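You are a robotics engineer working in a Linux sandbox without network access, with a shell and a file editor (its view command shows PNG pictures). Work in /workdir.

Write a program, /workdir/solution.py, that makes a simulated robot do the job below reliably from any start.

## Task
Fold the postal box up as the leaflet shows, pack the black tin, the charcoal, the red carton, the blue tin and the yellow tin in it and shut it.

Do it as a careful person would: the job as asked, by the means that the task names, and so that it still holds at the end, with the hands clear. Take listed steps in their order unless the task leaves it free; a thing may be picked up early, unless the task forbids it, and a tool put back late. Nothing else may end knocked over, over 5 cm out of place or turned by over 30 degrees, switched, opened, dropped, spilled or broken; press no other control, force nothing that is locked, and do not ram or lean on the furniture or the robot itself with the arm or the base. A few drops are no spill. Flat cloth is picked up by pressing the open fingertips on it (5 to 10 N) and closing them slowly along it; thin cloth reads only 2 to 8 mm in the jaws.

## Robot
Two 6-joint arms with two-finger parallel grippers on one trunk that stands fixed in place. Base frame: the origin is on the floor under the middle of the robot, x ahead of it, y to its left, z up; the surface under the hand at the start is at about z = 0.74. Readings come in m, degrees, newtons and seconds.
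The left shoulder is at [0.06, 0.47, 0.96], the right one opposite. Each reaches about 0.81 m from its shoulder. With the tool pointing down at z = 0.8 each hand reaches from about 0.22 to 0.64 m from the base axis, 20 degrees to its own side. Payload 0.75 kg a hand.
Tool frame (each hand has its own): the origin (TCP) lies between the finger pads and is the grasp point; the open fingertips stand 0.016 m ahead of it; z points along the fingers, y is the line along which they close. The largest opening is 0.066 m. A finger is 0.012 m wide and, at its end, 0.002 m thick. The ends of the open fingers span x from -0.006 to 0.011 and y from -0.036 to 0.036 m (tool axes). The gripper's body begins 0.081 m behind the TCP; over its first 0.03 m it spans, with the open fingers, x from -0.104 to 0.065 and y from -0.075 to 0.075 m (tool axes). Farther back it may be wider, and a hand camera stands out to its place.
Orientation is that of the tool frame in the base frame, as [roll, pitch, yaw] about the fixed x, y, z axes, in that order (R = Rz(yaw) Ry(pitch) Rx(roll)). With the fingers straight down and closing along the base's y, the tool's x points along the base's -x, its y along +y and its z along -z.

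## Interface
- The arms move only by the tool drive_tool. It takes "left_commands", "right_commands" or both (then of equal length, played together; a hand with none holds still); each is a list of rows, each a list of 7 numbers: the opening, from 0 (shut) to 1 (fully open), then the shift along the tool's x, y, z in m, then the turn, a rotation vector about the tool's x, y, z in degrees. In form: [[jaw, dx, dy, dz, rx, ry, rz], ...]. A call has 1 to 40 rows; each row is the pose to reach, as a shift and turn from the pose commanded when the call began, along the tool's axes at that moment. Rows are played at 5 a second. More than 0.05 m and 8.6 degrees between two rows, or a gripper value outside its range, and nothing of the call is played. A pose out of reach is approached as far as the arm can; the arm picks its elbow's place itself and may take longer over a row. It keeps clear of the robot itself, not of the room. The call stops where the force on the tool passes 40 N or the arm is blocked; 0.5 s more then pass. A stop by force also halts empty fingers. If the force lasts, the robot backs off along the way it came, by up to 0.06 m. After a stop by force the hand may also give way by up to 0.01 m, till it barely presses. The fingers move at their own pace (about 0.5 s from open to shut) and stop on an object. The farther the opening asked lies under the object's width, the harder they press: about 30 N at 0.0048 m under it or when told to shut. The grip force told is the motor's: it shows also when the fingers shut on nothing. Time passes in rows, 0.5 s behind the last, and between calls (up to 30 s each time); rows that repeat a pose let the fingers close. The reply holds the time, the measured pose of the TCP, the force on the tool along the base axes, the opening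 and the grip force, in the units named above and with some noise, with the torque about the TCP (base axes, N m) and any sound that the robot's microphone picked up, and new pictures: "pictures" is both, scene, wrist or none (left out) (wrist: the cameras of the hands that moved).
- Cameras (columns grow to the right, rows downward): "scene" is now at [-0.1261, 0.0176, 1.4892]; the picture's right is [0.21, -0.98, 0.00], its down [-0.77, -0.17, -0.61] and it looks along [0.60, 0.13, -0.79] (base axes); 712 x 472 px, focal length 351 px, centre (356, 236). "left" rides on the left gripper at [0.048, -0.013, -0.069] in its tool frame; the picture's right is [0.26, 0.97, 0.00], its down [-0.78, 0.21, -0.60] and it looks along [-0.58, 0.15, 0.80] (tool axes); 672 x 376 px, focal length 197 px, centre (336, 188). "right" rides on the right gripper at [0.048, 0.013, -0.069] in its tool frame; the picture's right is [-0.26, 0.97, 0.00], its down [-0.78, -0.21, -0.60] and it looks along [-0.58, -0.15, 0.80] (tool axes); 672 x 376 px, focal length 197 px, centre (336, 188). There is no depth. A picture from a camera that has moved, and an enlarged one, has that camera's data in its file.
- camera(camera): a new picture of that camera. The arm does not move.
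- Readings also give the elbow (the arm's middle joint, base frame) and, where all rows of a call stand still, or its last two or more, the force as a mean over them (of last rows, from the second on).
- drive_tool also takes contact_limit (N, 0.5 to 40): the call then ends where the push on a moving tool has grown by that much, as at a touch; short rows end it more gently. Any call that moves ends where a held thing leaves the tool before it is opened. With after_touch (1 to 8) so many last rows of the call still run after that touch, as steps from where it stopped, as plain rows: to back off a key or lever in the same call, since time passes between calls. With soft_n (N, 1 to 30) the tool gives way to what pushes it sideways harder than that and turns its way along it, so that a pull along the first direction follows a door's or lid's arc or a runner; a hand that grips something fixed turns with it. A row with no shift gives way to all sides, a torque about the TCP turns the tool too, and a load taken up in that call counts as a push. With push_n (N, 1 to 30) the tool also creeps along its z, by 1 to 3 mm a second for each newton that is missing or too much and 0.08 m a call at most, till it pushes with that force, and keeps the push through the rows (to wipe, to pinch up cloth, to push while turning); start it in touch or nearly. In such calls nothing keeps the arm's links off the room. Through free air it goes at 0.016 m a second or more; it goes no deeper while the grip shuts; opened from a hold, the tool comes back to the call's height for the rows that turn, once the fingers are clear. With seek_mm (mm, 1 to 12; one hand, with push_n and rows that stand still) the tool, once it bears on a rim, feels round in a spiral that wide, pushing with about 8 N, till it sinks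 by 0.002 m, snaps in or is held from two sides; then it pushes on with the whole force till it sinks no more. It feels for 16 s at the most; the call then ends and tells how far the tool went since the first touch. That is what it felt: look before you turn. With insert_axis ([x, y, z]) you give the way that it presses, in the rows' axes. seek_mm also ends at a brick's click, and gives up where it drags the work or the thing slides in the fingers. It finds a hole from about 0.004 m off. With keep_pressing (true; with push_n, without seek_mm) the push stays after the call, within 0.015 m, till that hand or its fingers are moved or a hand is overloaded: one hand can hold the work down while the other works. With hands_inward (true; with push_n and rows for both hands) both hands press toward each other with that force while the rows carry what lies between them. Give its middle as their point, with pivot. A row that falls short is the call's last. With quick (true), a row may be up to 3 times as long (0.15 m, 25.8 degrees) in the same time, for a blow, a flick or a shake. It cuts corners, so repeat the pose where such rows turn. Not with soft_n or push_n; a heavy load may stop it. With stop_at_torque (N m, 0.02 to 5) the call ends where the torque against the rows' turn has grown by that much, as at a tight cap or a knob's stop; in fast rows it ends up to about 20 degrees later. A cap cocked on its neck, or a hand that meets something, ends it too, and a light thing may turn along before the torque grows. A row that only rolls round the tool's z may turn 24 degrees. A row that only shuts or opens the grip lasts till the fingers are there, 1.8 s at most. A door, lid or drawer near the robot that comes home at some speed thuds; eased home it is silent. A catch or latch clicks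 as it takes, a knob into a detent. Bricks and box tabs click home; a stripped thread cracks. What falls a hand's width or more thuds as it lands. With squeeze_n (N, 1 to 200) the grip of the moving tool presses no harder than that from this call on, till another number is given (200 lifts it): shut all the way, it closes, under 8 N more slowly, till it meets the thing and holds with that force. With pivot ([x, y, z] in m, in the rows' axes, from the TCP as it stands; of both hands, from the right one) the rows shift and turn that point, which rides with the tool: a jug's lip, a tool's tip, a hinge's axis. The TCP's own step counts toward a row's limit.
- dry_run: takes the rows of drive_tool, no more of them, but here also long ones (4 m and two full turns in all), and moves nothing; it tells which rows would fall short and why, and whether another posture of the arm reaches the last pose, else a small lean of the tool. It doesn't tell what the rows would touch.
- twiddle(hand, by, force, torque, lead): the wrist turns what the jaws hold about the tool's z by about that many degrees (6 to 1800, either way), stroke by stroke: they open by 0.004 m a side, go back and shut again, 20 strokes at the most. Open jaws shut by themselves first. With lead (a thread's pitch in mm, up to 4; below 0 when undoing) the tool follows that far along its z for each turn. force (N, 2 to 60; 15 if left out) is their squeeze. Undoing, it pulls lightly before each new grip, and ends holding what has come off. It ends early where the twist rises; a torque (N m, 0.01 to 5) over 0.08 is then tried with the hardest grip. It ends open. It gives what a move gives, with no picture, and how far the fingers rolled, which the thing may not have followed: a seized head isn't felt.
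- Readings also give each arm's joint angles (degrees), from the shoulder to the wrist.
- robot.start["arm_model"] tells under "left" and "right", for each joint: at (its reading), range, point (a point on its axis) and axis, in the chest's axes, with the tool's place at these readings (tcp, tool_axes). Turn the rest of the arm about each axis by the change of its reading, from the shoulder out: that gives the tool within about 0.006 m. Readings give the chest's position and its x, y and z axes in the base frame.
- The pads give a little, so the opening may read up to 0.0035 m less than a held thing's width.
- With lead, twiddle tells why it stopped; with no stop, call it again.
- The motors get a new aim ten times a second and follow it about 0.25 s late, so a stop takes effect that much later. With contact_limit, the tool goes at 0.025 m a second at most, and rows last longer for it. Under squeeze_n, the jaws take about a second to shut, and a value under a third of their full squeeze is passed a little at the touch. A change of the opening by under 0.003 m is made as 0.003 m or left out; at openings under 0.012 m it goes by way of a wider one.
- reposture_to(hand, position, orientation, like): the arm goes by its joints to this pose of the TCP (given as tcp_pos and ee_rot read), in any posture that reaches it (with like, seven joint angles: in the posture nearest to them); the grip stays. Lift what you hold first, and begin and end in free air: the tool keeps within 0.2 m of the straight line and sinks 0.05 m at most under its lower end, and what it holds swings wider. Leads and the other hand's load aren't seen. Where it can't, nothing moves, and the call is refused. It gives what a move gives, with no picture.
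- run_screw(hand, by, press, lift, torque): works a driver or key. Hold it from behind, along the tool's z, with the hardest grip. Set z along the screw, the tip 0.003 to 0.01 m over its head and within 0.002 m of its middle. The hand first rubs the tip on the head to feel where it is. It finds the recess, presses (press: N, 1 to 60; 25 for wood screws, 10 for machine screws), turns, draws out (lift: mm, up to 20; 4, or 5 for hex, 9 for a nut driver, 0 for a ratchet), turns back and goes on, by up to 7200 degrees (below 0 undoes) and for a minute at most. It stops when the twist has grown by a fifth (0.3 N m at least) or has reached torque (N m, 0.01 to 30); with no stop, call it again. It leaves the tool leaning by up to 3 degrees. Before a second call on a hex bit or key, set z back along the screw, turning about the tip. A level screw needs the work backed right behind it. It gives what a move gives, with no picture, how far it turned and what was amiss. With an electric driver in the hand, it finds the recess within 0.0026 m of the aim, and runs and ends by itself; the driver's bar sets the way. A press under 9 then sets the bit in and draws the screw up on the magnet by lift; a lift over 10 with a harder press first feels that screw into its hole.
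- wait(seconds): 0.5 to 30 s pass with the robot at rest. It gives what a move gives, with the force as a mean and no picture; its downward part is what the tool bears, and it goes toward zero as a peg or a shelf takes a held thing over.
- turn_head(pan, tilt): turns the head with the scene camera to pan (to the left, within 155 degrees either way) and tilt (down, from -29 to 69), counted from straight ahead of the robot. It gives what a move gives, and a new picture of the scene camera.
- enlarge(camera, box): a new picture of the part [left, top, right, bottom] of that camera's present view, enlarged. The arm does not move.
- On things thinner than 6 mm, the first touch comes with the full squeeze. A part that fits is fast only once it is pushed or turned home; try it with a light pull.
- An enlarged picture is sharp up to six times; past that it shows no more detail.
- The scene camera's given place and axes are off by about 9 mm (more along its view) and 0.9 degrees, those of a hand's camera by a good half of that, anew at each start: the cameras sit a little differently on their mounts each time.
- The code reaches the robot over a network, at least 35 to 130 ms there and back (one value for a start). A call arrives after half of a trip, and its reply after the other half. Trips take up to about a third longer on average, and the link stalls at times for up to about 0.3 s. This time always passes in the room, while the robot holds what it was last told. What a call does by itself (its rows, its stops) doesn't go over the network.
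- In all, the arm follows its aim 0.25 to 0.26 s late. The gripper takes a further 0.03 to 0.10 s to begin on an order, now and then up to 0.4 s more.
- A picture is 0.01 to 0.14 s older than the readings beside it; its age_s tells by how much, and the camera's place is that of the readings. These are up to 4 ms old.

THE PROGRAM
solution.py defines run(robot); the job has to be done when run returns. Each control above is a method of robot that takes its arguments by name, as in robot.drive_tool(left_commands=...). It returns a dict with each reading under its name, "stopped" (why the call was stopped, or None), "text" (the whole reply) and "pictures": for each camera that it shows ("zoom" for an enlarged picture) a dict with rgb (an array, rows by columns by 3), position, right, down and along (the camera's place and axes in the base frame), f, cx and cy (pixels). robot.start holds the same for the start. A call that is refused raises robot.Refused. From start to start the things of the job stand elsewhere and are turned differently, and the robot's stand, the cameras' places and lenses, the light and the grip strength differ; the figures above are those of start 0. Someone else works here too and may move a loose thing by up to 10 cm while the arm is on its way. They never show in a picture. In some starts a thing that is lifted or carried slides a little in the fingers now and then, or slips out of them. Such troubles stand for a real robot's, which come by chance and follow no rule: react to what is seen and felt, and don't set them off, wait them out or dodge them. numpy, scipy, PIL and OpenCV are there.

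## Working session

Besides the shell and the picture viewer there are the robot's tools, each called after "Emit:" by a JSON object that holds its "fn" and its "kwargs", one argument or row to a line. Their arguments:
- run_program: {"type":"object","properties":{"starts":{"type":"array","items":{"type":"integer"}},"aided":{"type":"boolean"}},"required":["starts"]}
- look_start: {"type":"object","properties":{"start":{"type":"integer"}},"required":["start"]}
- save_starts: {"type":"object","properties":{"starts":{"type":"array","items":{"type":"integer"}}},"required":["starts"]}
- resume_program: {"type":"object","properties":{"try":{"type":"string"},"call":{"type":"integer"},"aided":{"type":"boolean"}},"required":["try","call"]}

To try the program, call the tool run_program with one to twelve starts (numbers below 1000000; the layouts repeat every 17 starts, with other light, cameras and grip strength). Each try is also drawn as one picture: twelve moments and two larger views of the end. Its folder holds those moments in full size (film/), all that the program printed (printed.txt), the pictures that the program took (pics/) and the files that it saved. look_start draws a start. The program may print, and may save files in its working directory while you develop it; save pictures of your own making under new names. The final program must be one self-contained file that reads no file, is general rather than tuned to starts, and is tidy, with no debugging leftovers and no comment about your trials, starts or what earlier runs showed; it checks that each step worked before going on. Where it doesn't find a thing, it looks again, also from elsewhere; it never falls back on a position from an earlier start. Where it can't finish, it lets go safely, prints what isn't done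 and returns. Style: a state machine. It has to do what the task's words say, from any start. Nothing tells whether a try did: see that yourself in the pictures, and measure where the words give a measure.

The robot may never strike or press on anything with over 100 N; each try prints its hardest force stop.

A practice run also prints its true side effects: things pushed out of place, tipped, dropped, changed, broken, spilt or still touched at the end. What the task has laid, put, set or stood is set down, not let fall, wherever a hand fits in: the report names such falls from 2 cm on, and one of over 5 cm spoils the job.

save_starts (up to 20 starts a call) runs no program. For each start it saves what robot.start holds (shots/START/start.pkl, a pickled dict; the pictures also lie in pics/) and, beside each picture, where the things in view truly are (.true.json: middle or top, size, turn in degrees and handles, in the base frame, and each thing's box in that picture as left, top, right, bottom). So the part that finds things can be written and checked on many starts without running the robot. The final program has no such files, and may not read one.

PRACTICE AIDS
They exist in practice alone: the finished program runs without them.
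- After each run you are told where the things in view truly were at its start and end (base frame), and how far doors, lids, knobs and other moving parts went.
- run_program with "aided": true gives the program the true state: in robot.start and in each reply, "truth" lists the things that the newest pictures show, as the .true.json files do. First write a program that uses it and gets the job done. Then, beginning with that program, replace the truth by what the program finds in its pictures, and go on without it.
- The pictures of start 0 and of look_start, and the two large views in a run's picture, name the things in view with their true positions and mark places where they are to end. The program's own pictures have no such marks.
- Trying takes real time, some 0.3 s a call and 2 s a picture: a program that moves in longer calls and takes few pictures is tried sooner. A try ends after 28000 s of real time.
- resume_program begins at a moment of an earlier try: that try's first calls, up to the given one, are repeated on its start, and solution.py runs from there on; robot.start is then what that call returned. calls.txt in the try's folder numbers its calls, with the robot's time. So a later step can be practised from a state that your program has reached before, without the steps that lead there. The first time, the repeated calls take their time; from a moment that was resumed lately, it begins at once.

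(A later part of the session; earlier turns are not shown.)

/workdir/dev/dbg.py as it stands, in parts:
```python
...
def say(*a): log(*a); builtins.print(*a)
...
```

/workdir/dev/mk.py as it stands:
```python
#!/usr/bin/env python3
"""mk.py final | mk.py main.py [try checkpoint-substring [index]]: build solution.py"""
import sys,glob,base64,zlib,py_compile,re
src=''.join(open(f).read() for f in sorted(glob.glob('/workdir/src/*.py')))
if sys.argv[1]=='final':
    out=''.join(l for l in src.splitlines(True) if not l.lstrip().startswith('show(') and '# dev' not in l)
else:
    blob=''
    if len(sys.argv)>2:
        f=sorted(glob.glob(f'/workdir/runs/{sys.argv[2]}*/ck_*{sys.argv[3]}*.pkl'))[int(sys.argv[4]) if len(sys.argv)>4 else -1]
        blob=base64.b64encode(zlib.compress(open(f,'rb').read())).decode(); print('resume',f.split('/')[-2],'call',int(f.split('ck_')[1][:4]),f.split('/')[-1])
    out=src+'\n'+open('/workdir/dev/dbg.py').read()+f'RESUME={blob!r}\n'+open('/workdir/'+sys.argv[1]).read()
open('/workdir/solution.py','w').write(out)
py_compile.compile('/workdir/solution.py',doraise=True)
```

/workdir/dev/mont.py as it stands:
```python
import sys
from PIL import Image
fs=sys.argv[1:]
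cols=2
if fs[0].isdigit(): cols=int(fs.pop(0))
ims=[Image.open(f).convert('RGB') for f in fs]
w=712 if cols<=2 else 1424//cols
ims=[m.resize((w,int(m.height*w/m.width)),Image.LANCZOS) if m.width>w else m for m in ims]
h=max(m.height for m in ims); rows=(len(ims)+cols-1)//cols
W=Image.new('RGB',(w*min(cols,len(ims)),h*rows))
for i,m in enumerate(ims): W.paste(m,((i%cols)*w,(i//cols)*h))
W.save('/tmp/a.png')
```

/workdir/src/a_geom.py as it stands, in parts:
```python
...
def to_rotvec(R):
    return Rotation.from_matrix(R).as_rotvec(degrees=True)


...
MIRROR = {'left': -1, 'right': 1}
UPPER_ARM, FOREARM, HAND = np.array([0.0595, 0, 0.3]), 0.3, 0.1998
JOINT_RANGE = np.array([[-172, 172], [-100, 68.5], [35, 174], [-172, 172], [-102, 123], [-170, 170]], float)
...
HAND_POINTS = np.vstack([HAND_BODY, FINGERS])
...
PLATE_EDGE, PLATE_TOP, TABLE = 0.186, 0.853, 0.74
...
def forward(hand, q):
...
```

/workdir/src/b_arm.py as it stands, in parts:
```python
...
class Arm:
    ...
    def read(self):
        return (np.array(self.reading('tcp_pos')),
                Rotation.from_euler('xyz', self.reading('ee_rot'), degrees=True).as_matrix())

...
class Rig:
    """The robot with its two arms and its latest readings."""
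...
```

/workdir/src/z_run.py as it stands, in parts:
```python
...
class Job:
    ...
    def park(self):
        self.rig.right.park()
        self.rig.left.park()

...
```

```bash
cd /workdir && cp solution.py bak/final_108.py && cp -r src bak/src_108; tail -75 runs/108_start235/calls.txt | paste - - - ; cat src/b_arm.py
```

```text
369 691.1 s reposture_to	370 692.0 s reposture_to	371 692.9 s reposture_to
372 693.7 s reposture_to	373 694.5 s drive_tool	374 696.3 s drive_tool
375 698.7 s drive_tool	376 699.8 s reposture_to	377 701.6 s reposture_to
378 704.1 s reposture_to	379 704.2 s enlarge	380 705.4 s enlarge
381 708.0 s reposture_to	382 709.9 s drive_tool	383 711.3 s drive_tool
384 712.3 s drive_tool	385 713.8 s reposture_to	386 715.0 s reposture_to
387 715.9 s reposture_to	388 716.8 s reposture_to	389 717.6 s reposture_to
390 718.4 s drive_tool	391 720.2 s drive_tool	392 722.4 s drive_tool
393 723.5 s reposture_to	394 725.3 s reposture_to	395 727.8 s reposture_to
396 727.9 s enlarge	397 729.1 s enlarge	398 731.6 s reposture_to
399 733.6 s drive_tool	400 735.0 s drive_tool	401 736.1 s drive_tool
402 737.6 s reposture_to	403 738.8 s reposture_to	404 739.8 s reposture_to
405 740.6 s reposture_to	406 741.4 s reposture_to	407 742.2 s drive_tool
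408 744.1 s drive_tool	409 746.2 s drive_tool	410 747.4 s reposture_to
411 749.3 s reposture_to	412 751.8 s reposture_to	413 751.9 s enlarge
414 753.0 s enlarge	415 755.5 s reposture_to	416 757.5 s drive_tool
417 758.9 s drive_tool	418 760.0 s drive_tool	419 761.3 s reposture_to
420 762.4 s reposture_to	421 763.3 s reposture_to	422 764.2 s reposture_to
423 765.0 s reposture_to	424 765.7 s drive_tool	425 767.5 s drive_tool
426 769.5 s drive_tool	427 771.1 s reposture_to	428 773.6 s reposture_to
429 773.6 s enlarge	430 774.7 s enlarge	431 775.9 s reposture_to
432 778.2 s reposture_to	433 780.2 s drive_tool	434 781.6 s drive_tool
435 783.4 s drive_tool	436 784.2 s drive_tool	437 785.8 s drive_tool
438 787.0 s drive_tool	439 789.3 s reposture_to	440 790.3 s reposture_to
441 790.4 s enlarge	442 791.5 s reposture_to	443 792.3 s reposture_to
# -------------------------------------------------------------------- arms

class Setback(Exception):
    """A step went wrong; the hands have to get clear and the step be tried again."""


# A waypoint: tool position and axes, opening to ask for, the wrench the tool is to exert,
# and whether it is meant to go in among the things on the table.
Way = namedtuple('Way', 'p R opening wrench picking', defaults=[False])
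NO_WRENCH = np.zeros(6)
FLIPS = np.eye(3), turn(Z, 180)


def tool_axes(across, lean=0.0, pitch=0.0):
    """Fingers down and closing along `across`; the tips lean that way and pitch to its left."""
    y = unit(across)
    R = np.column_stack([np.cross(y, -Z), y, -Z])
    return turn(np.cross(y, Z), lean) @ turn(y, pitch) @ R


def tip_way(point, R, opening, finger=0, force=None, ask=None):
    """Waypoint with the tip of one finger (-1 or 1 along the tool's y; 0: between them) at a point."""
    offset = R @ (TIP + Y * finger * opening / 2)
    wrench = NO_WRENCH if force is None else np.r_[force, np.cross(offset, force)]
    return Way(np.asarray(point, float) - offset, R, opening if ask is None else ask, wrench)


def outward(hand, p):
    return unit((p - SHOULDER[hand]) * (1, 1, 0))


def camera_axes(picture):
    return np.column_stack([picture['right'], picture['down'], picture['along']])


def shifted(way, d):
    return way._replace(p=way.p + d)


def between(a, b, n):
    """Waypoints at n even steps from one (left out) to another."""
    v = to_rotvec(a.R.T @ b.R)
    return [a._replace(p=a.p + t * (b.p - a.p), R=a.R @ from_rotvec(t * v), wrench=a.wrench + t * (b.wrench - a.wrench),
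                       opening=a.opening + t * (b.opening - a.opening)) for t in np.arange(1, n + 1) / n]


class Arm:
    """One arm. Its soft joints trail their aim, so each aim is led by the expected lag.

    Waypoints are true poses; `errors` holds how the arm and its camera differ from their readings.
    They are given for a tool whose y axis may point either way along the closing line;
    `flip` tells which of the two the wrist really takes.
    """

    # Joint offsets (6), shift (3) and tilt (2) of the shoulder, stretch of the links, camera's turn (3) and shift (3).
    ERROR_SPREAD = np.array([0.6, 1, 1, 2, 3, 2, *[0.008] * 3, 0.4, 0.4, 0.012, *[0.4] * 3, *[0.006] * 3])

    def __init__(self, rig, hand):
        self.rig, self.hand = rig, hand
        self.errors = np.zeros(len(self.ERROR_SPREAD))
        self.flip, self.grey = np.eye(3), GREY
        self.aim = self.read()
        self.load = np.zeros(6)
        self.way = Way(*self.aim, self.opening, NO_WRENCH)

    def reading(self, name):
        return self.rig.readings[self.hand + '_' + name]

    def read(self):
        return (np.array(self.reading('tcp_pos')),
                Rotation.from_euler('xyz', self.reading('ee_rot'), degrees=True).as_matrix())

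    @property
    def other(self):
        return self.rig.left if self is self.rig.right else self.rig.right

    @property
    def opening(self):
        return self.reading('width')

    @property
    def joints(self):
        return inverse(self.hand, *self.read(), np.delete(self.reading('joint angles'), 2))

    def pose_at(self, q, errors=None):
        """Where the tool truly is when the joints read q."""
        e = self.errors if errors is None else errors
        p, R = forward(self.hand, q + e[:6])
        shoulder, tilt = SHOULDER[self.hand], turn(X, e[9]) @ turn(Y, e[10])
        wrist = shoulder + e[6:9] + tilt @ (p - R[:, 2] * HAND - shoulder) * (1 + e[11])
        return wrist + tilt @ R[:, 2] * HAND, tilt @ R

    def joints_for(self, way, near=None, flip=None):
        """What the joints read when the tool is truly at the waypoint."""
        e, R = self.errors, way.R @ (self.flip if flip is None else flip)
        shoulder, tilt = SHOULDER[self.hand], turn(X, e[9]) @ turn(Y, e[10])
        wrist = way.p + way.R @ TIP - R @ (TIP + Z * HAND)
        wrist, R = shoulder + tilt.T @ (wrist - shoulder - e[6:9]) / (1 + e[11]), tilt.T @ R
        return inverse(self.hand, wrist + R[:, 2] * HAND, R, near) - e[:6]

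    @property
    def here(self):
        """The measured pose as a waypoint."""
        p, R = self.pose_at(self.joints)
        return Way(p + R @ TIP - R @ self.flip @ TIP, R @ self.flip, self.way.opening, NO_WRENCH)

    def tip(self, finger=0):
        p, R = self.here[:2]
        return p + R @ (TIP + Y * finger * self.opening / 2)

    def camera_pose(self, q, picture, errors=None):
        """The true place and axes of the hand's camera for a picture that was taken at q."""
        e = self.errors if errors is None else errors
        (p0, R0), (p, R) = forward(self.hand, q), self.pose_at(q, e)
        return (p + R @ (R0.T @ (picture['position'] - p0) + e[15:18]),
                R @ turn(X, e[12]) @ turn(Y, e[13]) @ turn(Z, e[14]) @ R0.T @ camera_axes(picture))

    def load_of(self, q, way):
        """How far the joints have to be aimed beyond q for the tool to exert the waypoint's wrench."""
        if not way.wrench.any():
            return np.zeros(6)
        return np.degrees(jacobian(self.hand, q).T @ way.wrench / JOINT_STIFFNESS)

    def strain(self, ways, flip, beside=None):
        """How near the waypoints come to the arm's limits, a straight wrist, the robot, the table and the other arm.

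        Over 0 is too near. `beside` holds the other arm's body if that will not stay where it is now.
        """
        worst, q = -1e3, None
        beside = self.other.body(self.other.joints) if beside is None else beside
        for way in ways:
            last, q = q, self.joints_for(way, None, flip)
            last = q if last is None else last
            worst = max(worst, (JOINT_RANGE[:, 0] - q).max(), (q - JOINT_RANGE[:, 1]).max(),
                        np.abs(q - last)[[3, 5]].max() - 190, STRAIGHT_WRIST - least_bend(last, q))
            if worst > 0:
                break
            aim = q + self.load_of(q, way)
            p, R = forward(self.hand, q)
            x, _, z = (p + HAND_POINTS @ R.T).T
            crowding = max(np.minimum(PLATE_EDGE - x, PLATE_TOP - z).max(), -self.rig.leeway(way, flip),
                           APART - cdist(self.body(q), beside).min())
            worst = max(worst, (JOINT_RANGE[:, 0] - aim).max(), (aim - JOINT_RANGE[:, 1]).max(), crowding * 1000)
            if worst > 0:
                break
        return worst

    def best_flip(self, ways, camera=None, beside=None):
        """The way round of the wrist for these waypoints; camera is the side for the hand's camera."""
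        def cost(flip):
            side = 0 if camera is None else -25 * np.sign((ways[0].R @ flip)[:, 0] @ camera)
            roll = max(abs(self.joints_for(w, None, flip)[5]) for w in ways)
            return 1000 * (self.strain(ways, flip, beside) > 0) + 4 * side + roll
        return min(FLIPS, key=cost)

    def can(self, ways, beside=None):
        return any(self.strain(ways, flip, beside) <= 0 for flip in FLIPS)

    def first_that_fits(self, ways_for, options, beside=None):
        """The first of the options whose waypoints lie within the arm's reach."""
        for option in options:
            if self.can(ways_for(option), beside):
                return option
        raise Setback(f'out of the {self.hand} arm\'s reach')

    def body_along(self, ways, flip):
        return np.vstack([self.body(self.joints_for(way, None, flip)) for way in ways])

    def body(self, q):
        """Points on the hand and the forearm."""
        p, R = self.pose_at(q)
        m = MIRROR[self.hand]
        elbow = SHOULDER[self.hand] + turn(Z, m * q[0]) @ turn(Y, q[1]) @ UPPER_ARM
        return np.vstack([p + HAND_POINTS @ R.T, np.linspace(p - HAND * R[:, 2], elbow, 8)])

    def clearance(self, q0, q1):
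        """The least room that the hand has on the joints' straight way between two postures."""
        swept = np.vstack([self.body(q) for q in np.linspace(q0, q1, 14)])
        return min(self.rig.room(swept).min(), cdist(swept, self.other.body(self.other.joints)).min() - APART)

    def route(self, q0, q1):
        """Postures that lead from one to another, by way of higher ones where that gives more room."""
        def raised(q, h):
            p, R = self.pose_at(q)
            return self.joints_for(Way(p + h * (Z - 0.3 * outward(self.hand, p)), R, 0, NO_WRENCH), q, np.eye(3))

        def room(route):
            within = all(((JOINT_RANGE[:, 0] < q) & (q < JOINT_RANGE[:, 1])).all() for q in route[:-1])
            return min(0.02, *(self.clearance(a, b) for a, b in zip([q0] + route, route))) if within else -1

        routes = [[q1]] + [r for h in (0.06, 0.12, 0.18) for r in
                           ([raised(q0, h), q1], [raised(q1, h), q1], [raised(q0, h), raised(q1, h), q1])]
        enough = min(0.02, self.clearance(q0, q0), self.clearance(q1, q1)) - 0.002
        return next((r for r in routes if room(r) >= enough), None) or max(routes, key=room)

    def reposture(self, q, halvings=3):
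        p, R = forward(self.hand, q)
        try:
            self.rig.call('reposture_to', hand=self.hand, position=p.tolist(), like=np.insert(q, 2, 0).tolist(),
                          orientation=Rotation.from_matrix(R).as_euler('xyz', degrees=True).tolist())
            self.aim = p, R
        except Setback:
            if not halvings:
                raise
            self.reposture((self.joints + q) / 2, halvings - 1)
            self.reposture(q, halvings - 1)

    def jump(self, way, then=(), camera=None, flip=None):
        """Go by the joints to a waypoint in free air, in a planned posture or one that suits the waypoints after it."""
        if flip is None:
            flip = self.best_flip([way, *then], camera)
            if self.strain([way, *then], flip) > 0:
                raise Setback(f'out of the {self.hand} arm\'s reach')
        for q in self.route(self.joints, self.joints_for(way, None, flip)):
            self.reposture(q)
        self.flip, self.load = flip, np.zeros(6)
        self.rig.trail = [paths for paths in self.rig.trail if self not in paths]
        self.way = way._replace(opening=self.way.opening, wrench=NO_WRENCH)

    def park(self):
        """Go to where the arm hides nothing from the head's camera."""
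        way = tip_way(PARKING[self.hand], tool_axes(Y), OPEN)
        if np.linalg.norm(self.way.p - way.p) > 0.01:
            self.jump(way)

    def settle(self):
        """After a stop, take the pose that the arm has got to as its aim."""
        self.way, self.load = self.here, np.zeros(6)
        q = self.joints
        with suppress(Setback):
            self.reposture(q - joint_lag(self.hand, q)[0], 0)

    def let_go(self):
        """Set down what the fingers hold, open them and draw them back."""
        for move in (lambda: self.way.opening == 0 and self.opening > 0.014 and self.land(depth=0.1),
                     lambda: self.grip(min(OPEN, self.opening + 0.02), squeeze_n=200),
                     lambda: self.shift(0.04 * Z - 0.04 * self.way.R[:, 2])):
            with suppress(Setback):
                self.settle()
                move()

    def path(self, ways, step=0.03, twist=6.5):
        """The waypoints with more put between them, one for each row."""
        out, a = [], self.way
        for b in ways:
            rows = max(1, np.linalg.norm(b.p - a.p) / step, np.linalg.norm(to_rotvec(a.R.T @ b.R)) / twist)
            out += between(a, b, math.ceil(rows))
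            a = b
        return out

    def lead(self, path):
        """The aims that make the arm follow a path."""
        q = self.joints
        aim = inverse(self.hand, *self.aim, q) - self.load
        aims = []
        for way in path:
            goal = self.joints_for(way, q)
            sag, play = joint_lag(self.hand, goal)
            moving = np.clip(np.abs(goal - q) / 0.12, 0, 1)
            resting = np.clip(aim, goal - sag - play, goal - sag + play)
            aim = moving * (goal - sag + play * np.sign(goal - q)) + (1 - moving) * resting
            q = np.where(moving >= 1, goal, q)
            self.load = self.load_of(goal, way)
            aims.append((*forward(self.hand, aim + self.load), way.opening))
        self.way = path[-1]
        return aims

    def move(self, *ways, step=0.03, twist=6.5, **options):
        return self.rig.follow({self: self.path(ways, step, twist)}, **options)

    def shift(self, d, **options):
        return self.move(shifted(self.way, d), **options)

    def grip(self, opening, rows=3, **options):
        return self.move(*[self.way._replace(opening=opening)] * rows, **options)

    def lower(self, way, **options):
        """Go down gently to a waypoint that should be free."""
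        self.move(way, way, step=0.007, **options)
        if self.here.p[2] - way.p[2] > 0.0045:
            raise Setback(f'something is in the way under the {self.hand} hand')

    def land(self, finger=0, depth=0.03):
        """Lower the hand till a fingertip bears on something; returns where that tip is."""
        for _ in range(math.ceil(depth / 0.005)):
            before = self.tip(finger)[2]
            self.shift(-0.005 * Z, step=0.0025)
            if self.here.p[2] - self.way.p[2] > 0.003 and before - self.tip(finger)[2] < 0.0025:
                self.way = self.here
                return self.tip(finger)
        raise Setback('felt nothing under the finger')

    def press(self, force, finger=0):
        """Bear on the work with the fingertip where it stands."""
        way = tip_way(self.tip(finger), self.here.R, self.opening, finger, force, self.way.opening)
        self.move(way._replace(wrench=way.wrench / 2), way)


class Rig:
    """The robot with its two arms and its latest readings."""

    def __init__(self, robot):
        self.robot, self.readings = robot, robot.start
        self.left, self.right = Arm(self, 'left'), Arm(self, 'right')
        self.box, self.table, self.goods = None, None, {}
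        self.trail, self.clicks = [], 0

    def call(self, name, **arguments):
        try:
            reply = getattr(self.robot, name)(**arguments)
        except self.robot.Refused as refusal:
            raise Setback(f'{name} was refused: {refusal}')
        if 'left_tcp_pos' in reply:
            self.readings = reply
        self.clicks += sum(line.count('click') for line in reply['text'].splitlines() if 'heard' in line)
        self.note(name, reply)  # dev
        return reply

    def room(self, points):
        """How far each point is from the box, the things on the table and what stands behind them."""
        gap = points[:, 2] - TABLE - 0.03
        if self.table is not None:
            gap = np.minimum(gap, self.table.gap(points))
        return gap if self.box is None else np.minimum(gap, self.box.distance(points))

    def level_under(self, good):
        """What a good at this place stands on: another good, the box's floor, the board or the table."""
        for other in self.goods.values():
            if other.name != good.name and self.box.holds(other) and other.distance(good(0, 0, 0.005)[None])[0] < 0.008:
                return other['z'] + other.height
        if self.box.holds(good):
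            return TABLE + CARD
        return TABLE if self.table is not None and self.table.apart[Table.cells(good.centre)] > 0 else BOARD

    def covers(self, good):
        """Whether another good lies on this one."""
        return any(other['z'] > good['z'] + 0.015 and good.distance(other.centre[None])[0] < 0.008
                   for other in self.goods.values())

    def gap(self, points, picking=False):
        """The least room between these points and the things on the table, the box left out."""
        low = points[points[:, 2] < TABLE + 0.06]
        goods = [good for good in self.goods.values() if len(low) and not picking and not self.box.holds(good)]
        return min([self.table.gap(points, picking).min()] + [good.distance(low).min() - 0.005 for good in goods])

    def leeway(self, way, flip):
        """The least room between a hand and the table with its things. Low fingertips need the table under them."""
        fingers = FINGERS - np.sign(FINGERS) * Y * (OPEN - way.opening) / 2
        points = way.p + np.vstack([HAND_BODY, fingers]) @ (way.R @ flip).T
        least = points[:len(HAND_CORNERS), 2].min() - TABLE - 0.004
        if self.table is None:
            return least
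        tips = way.p + np.array([TIP + Y * side * way.opening / 2 for side in (-1, 1)]) @ way.R.T
        return min(least, self.gap(points, way.picking),
                   np.maximum(tips[:, 0] - self.table.edge - 0.008, tips[:, 2] - TABLE - 0.0035).min())

    def rows_for(self, paths):
        """The arms' aims for their paths, equal in number and no farther apart than rows may be."""
        n = max(len(path) for path in paths.values())
        aims = {arm: [arm.aim] + arm.lead(path + path[-1:] * (n - len(path))) for arm, path in paths.items()}
        rows = {arm: [] for arm in paths}
        for k in range(n):
            moves = {arm: (a[k + 1][0] - a[k][0], to_rotvec(a[k][1].T @ a[k + 1][1])) for arm, a in aims.items()}
            parts = max(1, *(math.ceil(max(np.linalg.norm(d) / 0.049, np.linalg.norm(v) / 8.4))
                             for d, v in moves.values()))
            for arm, (d, v) in moves.items():
                p, R = aims[arm][k][:2]
                rows[arm] += [(p + d * i / parts, R @ from_rotvec(v * i / parts), aims[arm][k + 1][2])
                              for i in range(1, parts + 1)]
        return rows

    def follow(self, paths, carrying=False, **options):
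        """Play the arms' paths together. Card that comes and goes between the fingers does not end them."""
        self.trail.append({arm: [arm.way, *path] for arm, path in paths.items()})
        rows, reply = self.rows_for(paths), None
        while any(rows.values()):
            commands = {}
            for arm, ahead in rows.items():
                p0, R0 = arm.aim
                commands[arm.hand + '_commands'] = [
                    [float(np.clip(w / OPEN, 0, 1)), *(R0.T @ (p - p0)).tolist(), *to_rotvec(R0.T @ R).tolist()]
                    for p, R, w in ahead[:40]]
            reply = self.call('drive_tool', **commands, **options)
            stop, played = reply['stopped'] or '', 40
            if stop and (carrying or 'left the tool' not in stop) or 'out of reach' in reply['text']:
                raise Setback(stop or 'a hand fell short of its path')
            if stop:
                played = int(re.search(r'row (\d+)', stop)[1])
            for arm, ahead in rows.items():
                arm.aim = ahead[:played][-1][:2]
                if stop:
                    arm.reposture(inverse(arm.hand, *arm.aim, arm.joints), 0)
            rows = {arm: ahead[played:] for arm, ahead in rows.items()}
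        return reply

    def back_out(self):
        """Take the hands back the way they came, which also sets down and lets go of what they hold."""
        trail, arms = self.trail, (self.left, self.right)
        for arm in arms:
            arm.settle()
        for paths in trail[-1:]:
            for arm, path in paths.items():
                del path[1 + min(range(len(path)), key=lambda k: np.linalg.norm(path[k].p - arm.way.p)):]
        try:
            for paths in trail[::-1]:
                backward = {arm: [way._replace(wrench=NO_WRENCH) for way in path[::-1]] for arm, path in paths.items()}
                self.follow(backward, squeeze_n=200)
        except Setback:
            for arm in arms:
                arm.let_go()
        self.trail = []
```

```bash
cd /workdir && cat src/i_lid.py; sed -n '/^def twist/,/^def plan_ear/p' src/g_ears.py; python3 dev/mont.py 2 $(ls runs/108_start235/pics/*_zoom.png | sort -V | tail -6)
```

```text
# ------------------------------------------------------------------ the lid
# The left hand holds the tray by its front wall while the right one raises the lid and twists its wings and flap in.

GRASPS = [(x, pitch, lean) for lean in (0, 5) for x in (0.0, 0.04) for pitch in (10, 20, 30)]
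FLAP_GRIPS = (0, 20), (0, 30), (0.03, 15), (0, 10), (-0.04, 20)
TIPPING = 15

# The angles of the back wall's crease and the lid's, and the force that it takes to hold them.
RAISE = [(11, 6, 0), (22, 8, 2), (34, 8, 2), (48, 8, 2), (62, 8, 2), (76, 8, 2), (90, 14, 2), (90, 32, 2),
         (78, 22, 1), (62, 15, 0), (42, 8, 0)]


def grasp_way(box, x, pitch, lean, opening=0.0, rise=0.0, force=0):
    """The double front wall between the fingers."""
    R = box.R @ tool_axes(Y, lean, pitch)
    return tip_way(box(x, -HALF_Y + 0.0033, 0.014 + rise), R, opening, force=-force * Z)


def grasp_ways(box, grasp):
    return [grasp_way(box, *grasp, 0.032, 0.06), grasp_way(box, *grasp, 0.032), grasp_way(box, *grasp, force=14)]


def take_front(arm, box, grasp, flip):
    top, low, _ = grasp_ways(box, grasp)
    arm.jump(top, flip=flip)
    arm.move(top, low, low, low, step=0.02)
    arm.grip(0, 4)
    if not DOUBLE_WALL - 0.004 < arm.opening < DOUBLE_WALL + 0.004:
        raise Setback('the fingers missed the front wall')


def leave_front(arm):
    arm.move(arm.way._replace(wrench=NO_WRENCH))
    arm.grip(0.028)
    arm.shift(0.07 * Z)


def plan_lid(rig, box, ways_for, options, places=()):
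    """The right hand's waypoints and flip, and the left hand's grasp and flip, also for these places of the box."""
    left, right = rig.left, rig.right
    for grasp, left_flip in itertools.product(GRASPS, FLIPS):
        held = grasp_ways(box, grasp) + [grasp_way(b, *grasp) for b in places]
        if left.strain(held, left_flip, NOBODY) <= 0:
            beside = left.body_along(held[2:], left_flip)
            for option in options:
                ways = ways_for(box, *option)
                for flip in FLIPS:
                    if right.strain(ways, flip, beside) <= 0:
                        return ways, flip, grasp, left_flip
            break
    raise Setback('the lid is out of reach')


def tipped(box, angle):
    """The box tipped up on the lower edge of its front wall."""
    edge = HALF_Y + CARD / 2
    x, y, z = box(0, edge * (cos(angle) - 1), edge * sin(angle))
    return box.but({'x': x, 'y': y, 'z': z, 'roll': angle})


def raise_ways(box, x, heading):
    """The lower fingertip goes in under the flap, swings the back wall upright, and comes back out."""
    R, ways = tool_axes(turn(Z, heading) @ -box.y, 55), []
    for back, lid, force in RAISE:
        lifted = box.but({'back': back, 'lid': lid})
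        ways.append(tip_way(lifted.on('flap', x, FLAP_Y + 0.01, -CARD / 2), R, OPEN, -1,
                            force * lifted.frame('flap')[0][:, 2]))
    return [shifted(ways[0], 0.1 * box.y + 0.02 * Z), shifted(ways[0], 0.085 * box.y), *ways,
            shifted(ways[-1], 0.04 * box.y + 0.02 * Z)]


def plan_raise(rig, box):
    keep_off_plate(box.but({'back': 25, 'lid': 8}))
    options = list(itertools.product((-0.04, 0), (0, -20, 20, -40)))
    return plan_lid(rig, box, raise_ways, options, [tipped(box, TIPPING)])


def raise_lid(rig, ways, flip, grasp, left_flip):
    left, right, box = rig.left, rig.right, rig.box
    take_front(left, box, grasp, left_flip)
    right.jump(ways[0], flip=flip)
    left.move(*[grasp_way(tipped(box, a), *grasp) for a in steps(0, TIPPING, 3)])
    right.move(*ways[:3], ways[2], step=0.015)
    show(right, 'under')
    left.move(*[grasp_way(tipped(box, a), *grasp, force=14 * (1 - a / TIPPING)) for a in steps(TIPPING, 0, 2)])
    show(left, 'lowered')
    right.move(*ways[3:10], step=0.015)
    rig.call('wait', seconds=5)
    show(right, 'up')
    right.move(*ways[10:], step=0.02)
    leave_front(left)


def twist_way(box, name, spot, inward, angle, opening=0.0, rise=0.0):
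    """A wing or the flap between the fingers. On the flat blank, their tips are at the spot and they point inward."""
    R, p = box.but({name: angle}).frame(name)
    return tip_way(p + R @ (spot - rise * inward), R @ np.column_stack([np.cross(Z, inward), Z, inward]), opening)


def twist_ways(box, name, spot, inward, far, back):
    """Take hold, lean the lid to this angle of the back wall, fold far, let it spring back, and let go."""
    start, rest, leaning = box[name], 0.62 * far, box.but({'back': back})

    def way(box, angle, *more):
        return twist_way(box, name, spot, inward, angle, *more)

    there = [way(box.but({'back': a}), start) for a in np.linspace(box['back'], back, 4)[1:]]
    home = [way(box.but({'back': a}), rest) for a in np.linspace(back, box['back'], 4)[1:]]
    return [way(box, start, 0.034, 0.055), way(box, start, 0.034), *there,
            *[way(leaning, a) for a in np.linspace(start, far, 13)[1:]],
            *[way(leaning, a) for a in np.linspace(far, rest, 5)[1:]], *home, way(box, rest, 0.024, 0.05)]


def wing_ways(box, s, pitch, back):
    return twist_ways(box, ('wing', s), np.array([s * (LID_X + 0.026), 0.249, 0]),
                      np.array([-s * sin(pitch), -cos(pitch), 0]), 158, back)


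def flap_ways(box, x, pitch, back):
    return twist_ways(box, 'flap', np.array([x, FLAP_Y + 0.013, 0]), np.array([-sin(pitch), -cos(pitch), 0]), 118, back)


def plan_wing(s, rig, box):
    return plan_lid(rig, box, wing_ways, [(s, pitch, back) for pitch in (30, 22, 15) for back in (box['back'], 66)])


def plan_flap(rig, box):
    return plan_lid(rig, box, flap_ways, [(*grip, box['back'] + more) for more in (0, -12, 12) for grip in FLAP_GRIPS])


def twist(rig, ways, flip, grasp, left_flip):
    left, right = rig.left, rig.right
    take_front(left, rig.box, grasp, left_flip)
    left.move(grasp_way(rig.box, *grasp, force=7), grasp_way(rig.box, *grasp, force=14))
    right.jump(ways[0], flip=flip)
    right.move(ways[0], *ways[1:2] * 3, step=0.02)
    pinch(right, 'lid')
    show(right, 'pinched')
    right.move(*ways[2:11], step=0.015)
    show(right, 'half')
    right.move(*ways[11:17], step=0.015)
    rig.call('wait', seconds=7)
    show(right, 'twisted')
    held = right.opening > THINNEST
    right.move(*ways[17:-1], step=0.015)
    right.grip(0.024)
    right.move(ways[-1])
    leave_front(left)
    confirm(rig, held, 'lid')
```

View /tmp/a.png

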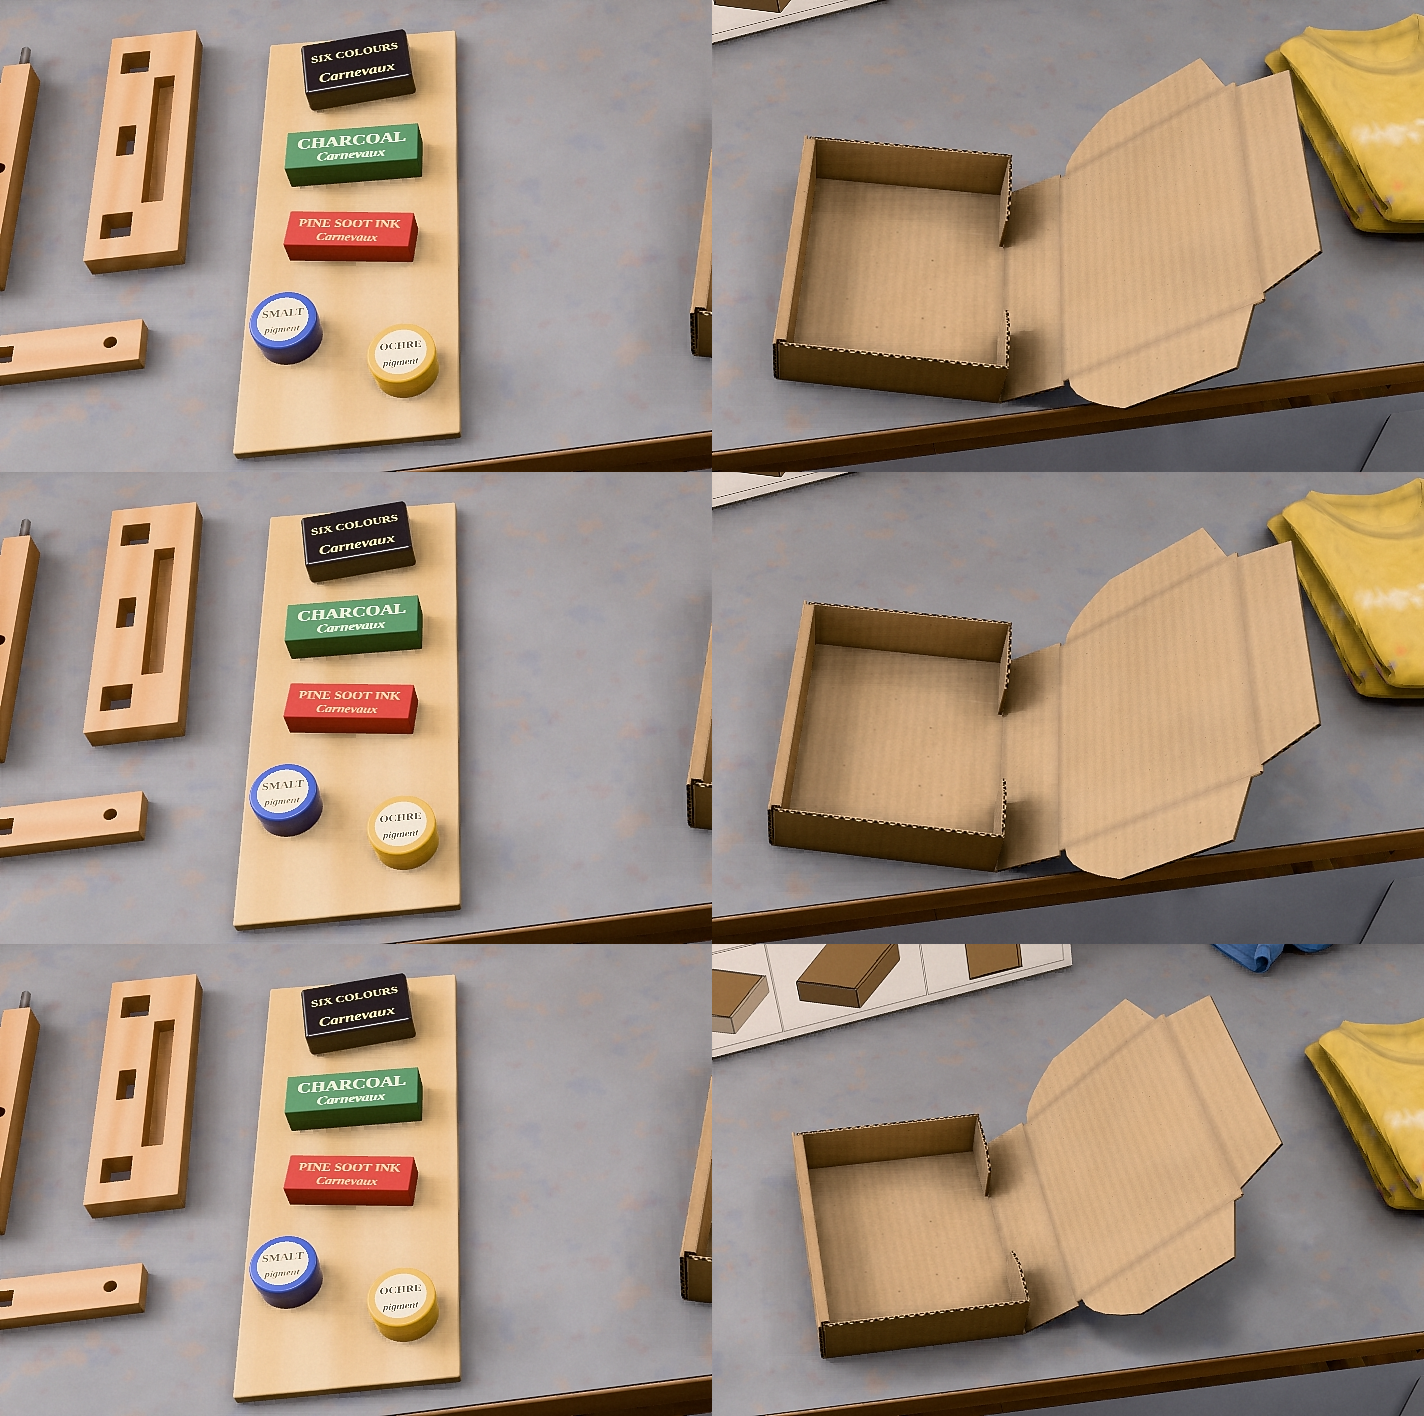

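```bash
cd /workdir && cat > /tmp/p.py <<'E'
def run(robot):
    s=robot.start; say({k:v for k,v in s.items() if k.startswith('right') or k.startswith('left_tcp') or k.startswith('left_el')})
    rig=Rig(robot); r=rig.right; q=r.joints; say('q',q)
    rep=robot.camera(camera='scene')
    p,R=r.read(); P=p+HAND_POINTS@R.T; say('hand x min',P[P[:,0].argmin()],'plate',np.minimum(PLATE_EDGE-P[:,0],PLATE_TOP-P[:,2]).max(),'wrist',p-HAND*R[:,2])
    for d in (X,-X,Y,-Y,Z,-Z):
        v=R.T@d*0.02
        say(d,robot.dry_run(right_commands=[[1,*v.tolist(),0,0,0]])['text'][:300])
E
cp /tmp/p.py dev/p235.py; python3 dev/mk.py dev/p235.py; sed -n '1,200p' src/a_geom.py
```

```text
"""Fold a postal box up from its flat blank, pack five goods in it and shut it.

The flat blank first serves as a gauge for the head's camera and for both arms. From then on the state machine `Job`
reads the box's creases and the goods from pictures, does the first step that is still lacking, and looks again.
"""
import copy
import itertools
import math
import re
from collections import Counter, namedtuple
from contextlib import contextmanager, suppress
from functools import cache, partial
from operator import itemgetter

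import cv2
import numpy as np
from scipy.spatial.distance import cdist
from scipy.spatial.transform import Rotation

# ---------------------------------------------------------------- geometry

X, Y, Z = np.eye(3)


def sin(a):
    return np.sin(np.radians(a))


def cos(a):
    return np.cos(np.radians(a))


def unit(v):
    v = np.asarray(v, float)
    return v / np.linalg.norm(v)


def turn(axis, angle):
    """Rotation matrix about a unit axis; all angles are in degrees."""
    x, y, z = axis
    k = np.array([[0, -z, y], [z, 0, -x], [-y, x, 0]], float)
    a = math.radians(angle)
    return np.eye(3) + math.sin(a) * k + (1 - math.cos(a)) * k @ k


def from_rotvec(v):
    return Rotation.from_rotvec(np.asarray(v, float), degrees=True).as_matrix()


def to_rotvec(R):
    return Rotation.from_matrix(R).as_rotvec(degrees=True)


def wrap(a):
    return (a + 180) % 360 - 180


def steps(a, b, size):
    """Values from a (left out) to b that lie at most size apart."""
    return np.linspace(a, b, max(1, math.ceil(abs(b - a) / size)) + 1)[1:]


# -------------------------------------------------------------- kinematics

SHOULDER = {'left': np.array([0.06, 0.47, 0.96]), 'right': np.array([0.06, -0.47, 0.96])}
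MIRROR = {'left': -1, 'right': 1}
UPPER_ARM, FOREARM, HAND = np.array([0.0595, 0, 0.3]), 0.3, 0.1998
JOINT_RANGE = np.array([[-172, 172], [-100, 68.5], [35, 174], [-172, 172], [-102, 123], [-170, 170]], float)
STRAIGHT_WRIST = 12
JOINT_STIFFNESS = np.array([150, 260, 220, 30, 128, 15.0])
OPEN = 0.066
TIP = np.array([0.0025, 0, 0.0155])
HAND_CORNERS = np.array([(x, y, z) for x, w in ((-0.104, 0.025), (0.0, 0.075), (0.065, 0.015))
                         for y in (-w, w) for z in (-0.081, -0.111)])
HAND_BODY = np.vstack([HAND_CORNERS, [(0.055, y, -0.06) for y in (-0.02, 0.02)],
                       [(x, y, z) for x in (-0.04, 0.04) for y in (-0.04, 0.04) for z in (-0.16, -0.22)]])
FINGERS = np.array([(x * f, side * (0.035 + 0.035 * f), 0.016 - 0.09 * f)
                    for f in (0, 0.33, 0.67, 1) for x in (-0.03, 0.03) for side in (-1, 0, 1)])
HAND_POINTS = np.vstack([HAND_BODY, FINGERS])
PARKING = {'left': (0.28, 0.45, 0.95), 'right': (0.28, -0.58, 0.95)}
PLATE_EDGE, PLATE_TOP, TABLE = 0.186, 0.853, 0.74
APART = 0.04
WORKSPACE = {'x': 0.42, 'y': 0.0}
NOBODY = np.full((1, 3), 9.0)


def forward(hand, q):
    m = MIRROR[hand]
    R = turn(Z, m * q[0]) @ turn(Y, q[1])
    elbow = SHOULDER[hand] + R @ UPPER_ARM
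    R = R @ turn(Y, q[2])
    wrist = elbow + R[:, 2] * FOREARM
    R = R @ turn(Z, m * q[3]) @ turn(Y, q[4]) @ turn(Z, m * q[5])
    return wrist + R[:, 2] * HAND, R


def inverse(hand, p, R, near=None):
    m = MIRROR[hand]
    w = p - R[:, 2] * HAND - SHOULDER[hand]
    upper = np.linalg.norm(UPPER_ARM)
    bend = math.degrees(math.atan2(UPPER_ARM[0], UPPER_ARM[2]))
    el = math.acos(np.clip((w @ w - upper ** 2 - FOREARM ** 2) / (2 * upper * FOREARM), -1, 1))
    lean = math.atan2(math.hypot(w[0], w[1]), w[2]) - math.atan2(FOREARM * math.sin(el), upper + FOREARM * math.cos(el))
    q1, q2, q3 = math.degrees(math.atan2(w[1], w[0])), math.degrees(lean) - bend, math.degrees(el) + bend
    M = (turn(Z, q1) @ turn(Y, q2 + q3)).T @ R
    q4, q5, q6 = np.degrees([math.atan2(M[1, 2], M[0, 2]), math.acos(np.clip(M[2, 2], -1, 1)),
                             math.atan2(M[2, 1], -M[2, 0])])
    q = np.array([m * q1, q2, q3, m * q4, q5, m * q6])
    if near is None:
        return q
    flipped = np.array([*q[:3], wrap(q[3] + 180), -q5, wrap(q[5] + 180)])
    return min(q, flipped, key=lambda c: np.abs(c - near).sum())


def least_bend(q0, q1):
    """How near the wrist comes to being straight while the tool swings from one posture to the other."""
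    a, b = (q[4] * np.exp(1j * math.radians(q[3])) for q in (q0, q1))
    return np.abs(np.linspace(a, b, 9)).min()


def jacobian(hand, q):
    p, R = forward(hand, q)
    J = np.zeros((6, 6))
    for k in range(6):
        p1, R1 = forward(hand, q + 0.01 * np.eye(6)[k])
        J[:3, k] = (p1 - p) / math.radians(0.01)
        D = R1 @ R.T
        J[3:, k] = np.array([D[2, 1], D[0, 2], D[1, 0]]) / math.radians(0.01)
    return J


def joint_lag(hand, q):
    """Sag of the joints and half the width of their friction band, in degrees."""
    p, R = forward(hand, q)
    r = np.hypot(*(p - 0.7 * HAND * R[:, 2] - SHOULDER[hand])[:2])
    return (np.array([-0.02, 0.03 + 2.85 * r, 0.3, 0, 0, 0]),
            np.array([0.13, 0.78 + 0.95 * r, 0.35, 0.25, 0.33, 0.2]))
```

Emit:
{"fn": "resume_program", "kwargs": {
  "try": "108_start235",
  "call": 389
}}

```text
start 235: the program ran to its end; ended at 716 s after 7 calls; force stops 0; side effects: none; picture: runs/109_start235/film.png
truly, at the start (base frame, m): postal box middle [0.42, -0.142, 0.741], turned -168.0 degrees; black tin middle [0.544, 0.13, 0.758], turned -85.0 degrees; postal box inside top [0.421, -0.144, 0.743], turned -168.0 degrees; charcoal middle [0.469, 0.133, 0.758], turned -92.0 degrees; red carton middle [0.404, 0.135, 0.757], turned -99.0 degrees; blue tin middle [0.34, 0.173, 0.758], turned -92.0 degrees; yellow tin middle [0.308, 0.104, 0.758], turned -92.0 degrees; postal box right side middle [0.302, -0.168, 0.741], turned to 0.0 degrees (shut 90.0, open 0.0); postal box right front ear middle [0.28, -0.063, 0.741], turned to -0.0 degrees (shut 90.0, open 0.0); order board middle [0.424, 0.134, 0.744], turned -92.0 degrees; postal box front wall middle [0.398, -0.039, 0.741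], turned to -0.0 degrees (shut 90.0, open 0.0); postal box wall top middle [0.392, -0.012, 0.741], turned to -0.0 degrees (shut 90.0, open 0.0); postal box right back ear middle [0.325, -0.271, 0.741], turned to 0.0 degrees (shut 90.0, open 0.0); postal box inner wall middle [0.386, 0.014, 0.741], turned to 0.0 degrees (shut 90.0, open 0.0); postal box back wall middle [0.443, -0.246, 0.741], turned to -0.0 degrees (shut 90.0, open 0.0); postal box left side middle [0.538, -0.117, 0.741], turned to 0.0 degrees (shut 90.0, open 0.0)
truly, at the end (base frame, m): postal box middle [0.363, -0.25, 0.742], turned 166.0 degrees; black tin middle [0.544, 0.13, 0.758], turned -85.0 degrees; postal box inside top [0.362, -0.251, 0.743], turned 166.0 degrees; charcoal middle [0.469, 0.133, 0.758], turned -92.0 degrees; red carton middle [0.404, 0.135, 0.757], turned -99.0 degrees; blue tin middle [0.34, 0.173, 0.758], turned -92.0 degrees; yellow tin middle [0.308, 0.104, 0.758], turned -92.0 degrees; postal box wall top middle [0.393, -0.124, 0.756], turned to 57.9 degrees (shut 90.0, open 0.0); postal box inner wall middle [0.391, -0.134, 0.78], turned to 47.1 degrees (shut 90.0, open 0.0); postal box front wall middle [0.387, -0.148, 0.747], turned to 13.6 degrees (shut 90.0, open 0.0); postal box right front ear middle [0.315, -0.156, 0.767], turned to 86.5 degrees (shut 90.0, open 0.0); postal box left front ear middle [0.448, -0.187, 0.766], turned to 85.5 degrees (shut 90.0, open 0.0); postal box right side middle [0.268, -0.227, 0.766], turned to 87.0 degrees (shut 90.0, open 0.0); postal box right lid wing middle [0.206, -0.427, 0.742], turned to 0.0 degrees (shut 90.0, open 0.0); postal box right back ear middle [0.276, -0.31, 0.767], turned to 89.4 degrees (shut 90.0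, open 0.0); postal box left side middle [0.457, -0.272, 0.766], turned to 88.8 degrees (shut 90.0, open 0.0)
truly, parts that move: postal box right side turns from 90 (shut) to 0 (open) degrees: 0 at the start, -1 to 149.5 on the way, 87 at the end; postal box right front ear turns from 90 (shut) to 0 (open) degrees: -0 at the start, -32.6 to 147 on the way, 86.5 at the end; postal box front wall turns from 90 (shut) to 0 (open) degrees: -0 at the start, -2.5 to 90.6 on the way, 13.6 at the end; postal box wall top turns from 90 (shut) to 0 (open) degrees: -0 at the start, -0.3 to 98.8 on the way, 57.9 at the end; postal box right back ear turns from 90 (shut) to 0 (open) degrees: 0 at the start, -34 to 152.5 on the way, 89.4 at the end; postal box inner wall turns from 90 (shut) to 0 (open) degrees: 0 at the start, 0 to 85.6 on the way, 47.1 at the end; postal box back wall turns from 90 (shut) to 0 (open) degrees: -0 at the start, -1.1 to 1.3 on the way, -0.1 at the end; postal box left side turns from 90 (shut) to 0 (open) degrees: 0 at the start, -0.5 to 154.3 on the way, 88.8 at the end
{'left_tcp_pos': [0.3752, -0.0886, 0.7618], 'left_elbow': [0.174, 0.197, 1.0368], 'right_tcp_pos': [0.192, -0.3827, 0.9286], 'right_ee_rot': [151.6, 17.6, 154.5], 'right_contact_force': [4.4, 0.3, 2.9], 'right_wrist_torque': [-0.09, 0.26, 0.03], 'right_width': 0.066, 'right_gripper_force': 0.0, 'right_joint angles': [29.4, -65.1, 0.0, 163.5, 4.3, 48.8, 48.5], 'right_elbow': [-0.155, -0.591, 1.14]}
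q [ 29.5084 -65.1484 163.5714   4.1827  48.765   48.6903]
hand x min [ 0.0498 -0.4698  1.0828] plate -0.046316815519321985 wrist [ 0.1031 -0.4456  1.0961]
[1. 0. 0.] every row is in reach
[-1. -0. -0.] right hand would fall short: row 1 (row 1: the arm would meet the robot's body; short by 0.007 m and 0.0 degrees; no clear posture reaches the last pose from here; it does with the tool turned by [-13.0, 6.0, -5.0] degrees about the base axes)
[0. 1. 0.] every row is in reach
[-0. -1. -0.] every row is in reach
[0. 0. 1.] every row is in reach
[-0. -0. -1.] every row is in reach
```

```bash
cd /workdir && cat > dev/p235.py <<'E'
def run(robot):
    rig=Rig(robot); rig.right.park(); rig.left.park(); dice=np.random.default_rng(1); out=[]
    for arm in (rig.right,rig.left):
        n=0; p0,R0=arm.aim
        while n<(900 if arm is rig.right else 300):
            q=dice.uniform(*JOINT_RANGE.T)
            if q[4]<12 or q[2]<110: continue
            p,R=forward(arm.hand,q); P=p+HAND_POINTS@R.T
            if not(0.76<p[2]<1.1 and 0.12<p[0]<0.55 and -0.62<p[1]*MIRROR[arm.hand]<0.05 and R[2,2]<0.2): continue
            if np.minimum(PLATE_EDGE-P[:,0],PLATE_TOP-P[:,2]).max()>0 or P[:,2].min()<0.745: continue
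            if P[:,0].min()>0.17: continue
            n+=1
            t=robot.dry_run(**{arm.hand+'_commands':[[1,*(R0.T@(p-p0)).tolist(),*to_rotvec(R0.T@R).tolist()]]})['text']
            out.append((arm.hand,q,t))
    pickle.dump(out,open('probe.pkl','wb'))
    say(Counter(re.sub(r'[-\d.]+','#',t)[:260] for _,_,t in out).most_common(12))
E
python3 dev/mk.py dev/p235.py
```

```text
(no output)
```

Emit:
{"fn": "resume_program", "kwargs": {
  "try": "108_start235",
  "call": 1
}}

```text
start 235: the program ran to its end; ended at 83 s after 1201 calls; force stops 0; side effects: none; picture: runs/110_start235/film.png
truly, at the start (base frame, m): postal box middle [0.42, -0.142, 0.741], turned -168.0 degrees; black tin middle [0.544, 0.13, 0.758], turned -85.0 degrees; postal box inside top [0.421, -0.144, 0.743], turned -168.0 degrees; charcoal middle [0.469, 0.133, 0.758], turned -92.0 degrees; red carton middle [0.404, 0.135, 0.757], turned -99.0 degrees; blue tin middle [0.34, 0.173, 0.758], turned -92.0 degrees; yellow tin middle [0.308, 0.104, 0.758], turned -92.0 degrees; postal box right side middle [0.302, -0.168, 0.741], turned to 0.0 degrees (shut 90.0, open 0.0); postal box right front ear middle [0.28, -0.063, 0.741], turned to -0.0 degrees (shut 90.0, open 0.0); order board middle [0.424, 0.134, 0.744], turned -92.0 degrees; postal box front wall middle [0.398, -0.039, 0.741], turned to -0.0 degrees (shut 90.0, open 0.0); postal box wall top middle [0.392, -0.012, 0.741], turned to -0.0 degrees (shut 90.0, open 0.0); postal box right back ear middle [0.325, -0.271, 0.741], turned to 0.0 degrees (shut 90.0, open 0.0); postal box inner wall middle [0.386, 0.014, 0.741], turned to 0.0 degrees (shut 90.0, open 0.0); postal box back wall middle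 [0.443, -0.246, 0.741], turned to -0.0 degrees (shut 90.0, open 0.0); postal box left side middle [0.538, -0.117, 0.741], turned to 0.0 degrees (shut 90.0, open 0.0)
truly, at the end (base frame, m): postal box middle [0.42, -0.142, 0.741], turned -168.0 degrees; black tin middle [0.544, 0.13, 0.758], turned -85.0 degrees; postal box inside top [0.421, -0.144, 0.743], turned -168.0 degrees; charcoal middle [0.469, 0.133, 0.758], turned -92.0 degrees; red carton middle [0.404, 0.135, 0.757], turned -99.0 degrees; blue tin middle [0.34, 0.173, 0.758], turned -92.0 degrees; yellow tin middle [0.308, 0.104, 0.758], turned -92.0 degrees; ledge peg middle [0.334, 0.49, 0.747], turned -90.0 degrees; wing nut middle [0.335, 0.542, 0.749], turned -90.0 degrees; top rail middle [0.35, 0.35, 0.746], turned -90.0 degrees; folded yellow painting shirt middle [0.46, -0.625, 0.771], turned -89.0 degrees; wing nut middle [0.335, 0.608, 0.749], turned -90.0 degrees; folded yellow painting shirt middle [0.47, -0.621, 0.75], turned -91.0 degrees; easel foot middle [0.5, 0.42, 0.766], turned -90.0 degrees; ledge peg middle [0.334, 0.66, 0.747], turned -90.0 degrees; easel upright middle [0.506, 0.363, 0.749], turned -90.0 degrees
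truly, parts that move: postal box right side turns from 90 (shut) to 0 (open) degrees: 0 at the start, 0 to 0 on the way, 0 at the end; postal box right front ear turns from 90 (shut) to 0 (open) degrees: -0 at the start, -0 to -0 on the way, -0 at the end; postal box front wall turns from 90 (shut) to 0 (open) degrees: -0 at the start, -0 to -0 on the way, -0 at the end; postal box wall top turns from 90 (shut) to 0 (open) degrees: -0 at the start, -0 to -0 on the way, -0 at the end; postal box right back ear turns from 90 (shut) to 0 (open) degrees: 0 at the start, 0 to 0 on the way, 0 at the end; postal box inner wall turns from 90 (shut) to 0 (open) degrees: 0 at the start, 0 to 0 on the way, 0 at the end; postal box back wall turns from 90 (shut) to 0 (open) degrees: -0 at the start, -0 to -0 on the way, -0 at the end; postal box left side turns from 90 (shut) to 0 (open) degrees: 0 at the start, 0 to 0 on the way, 0 at the end
[('every row is in reach', 669), ("right hand would fall short: row # (row #: the arm would meet the robot's body; short by # m and # degrees; no clear posture reaches the last pose from here; it does with the tool turned by [#, #, #] degrees about the base axes)", 112), ('right hand would fall short: row # (row #: joint # at its end (# is at the shoulder); short by # m and # degrees; another posture of the arm reaches the last pose)', 111), ("right hand would fall short: row # (row #: the arm can't take that pose from this posture; short by # m and # degrees; another posture of the arm reaches the last pose)", 75), ("right hand would fall short: row # (row #: the arm would meet the robot's body; short by # m and # degrees; no clear posture reaches the last pose from here)", 55), ("right hand would fall short: row # (row #: the arm would meet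 the robot's body; short by # m and # degrees; another posture of the arm reaches the last pose)", 40), ("left hand would fall short: row # (row #: the arm would meet the robot's body; short by # m and # degrees; no clear posture reaches the last pose from here; it does with the tool turned by [#, #, #] degrees about the base axes)", 35), ('left hand would fall short: row # (row #: joint # at its end (# is at the shoulder); short by # m and # degrees; another posture of the arm reaches the last pose)', 35), ('right hand would fall short: row # (row #: joint # at its end (# is at the shoulder); short by # m and # degrees; no clear posture reaches the last pose from here; it does with the tool turned by [#, #, #] degrees about the base axes)', 15), ("left hand would fall short: row # (row #: the arm would meet the robot's body; short by # m and # degrees; no clear posture reaches the last pose from here)", 15), ("left hand would fall short: row # (row #: the arm can't take that pose from this posture; short by # m and # degrees; another posture of the arm reaches the last pose)", 14), ("left hand would fall short: row # (row #: the arm would meet the robot's body; short by # m and # degrees; another posture of the arm reaches the last pose)", 9)]
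```

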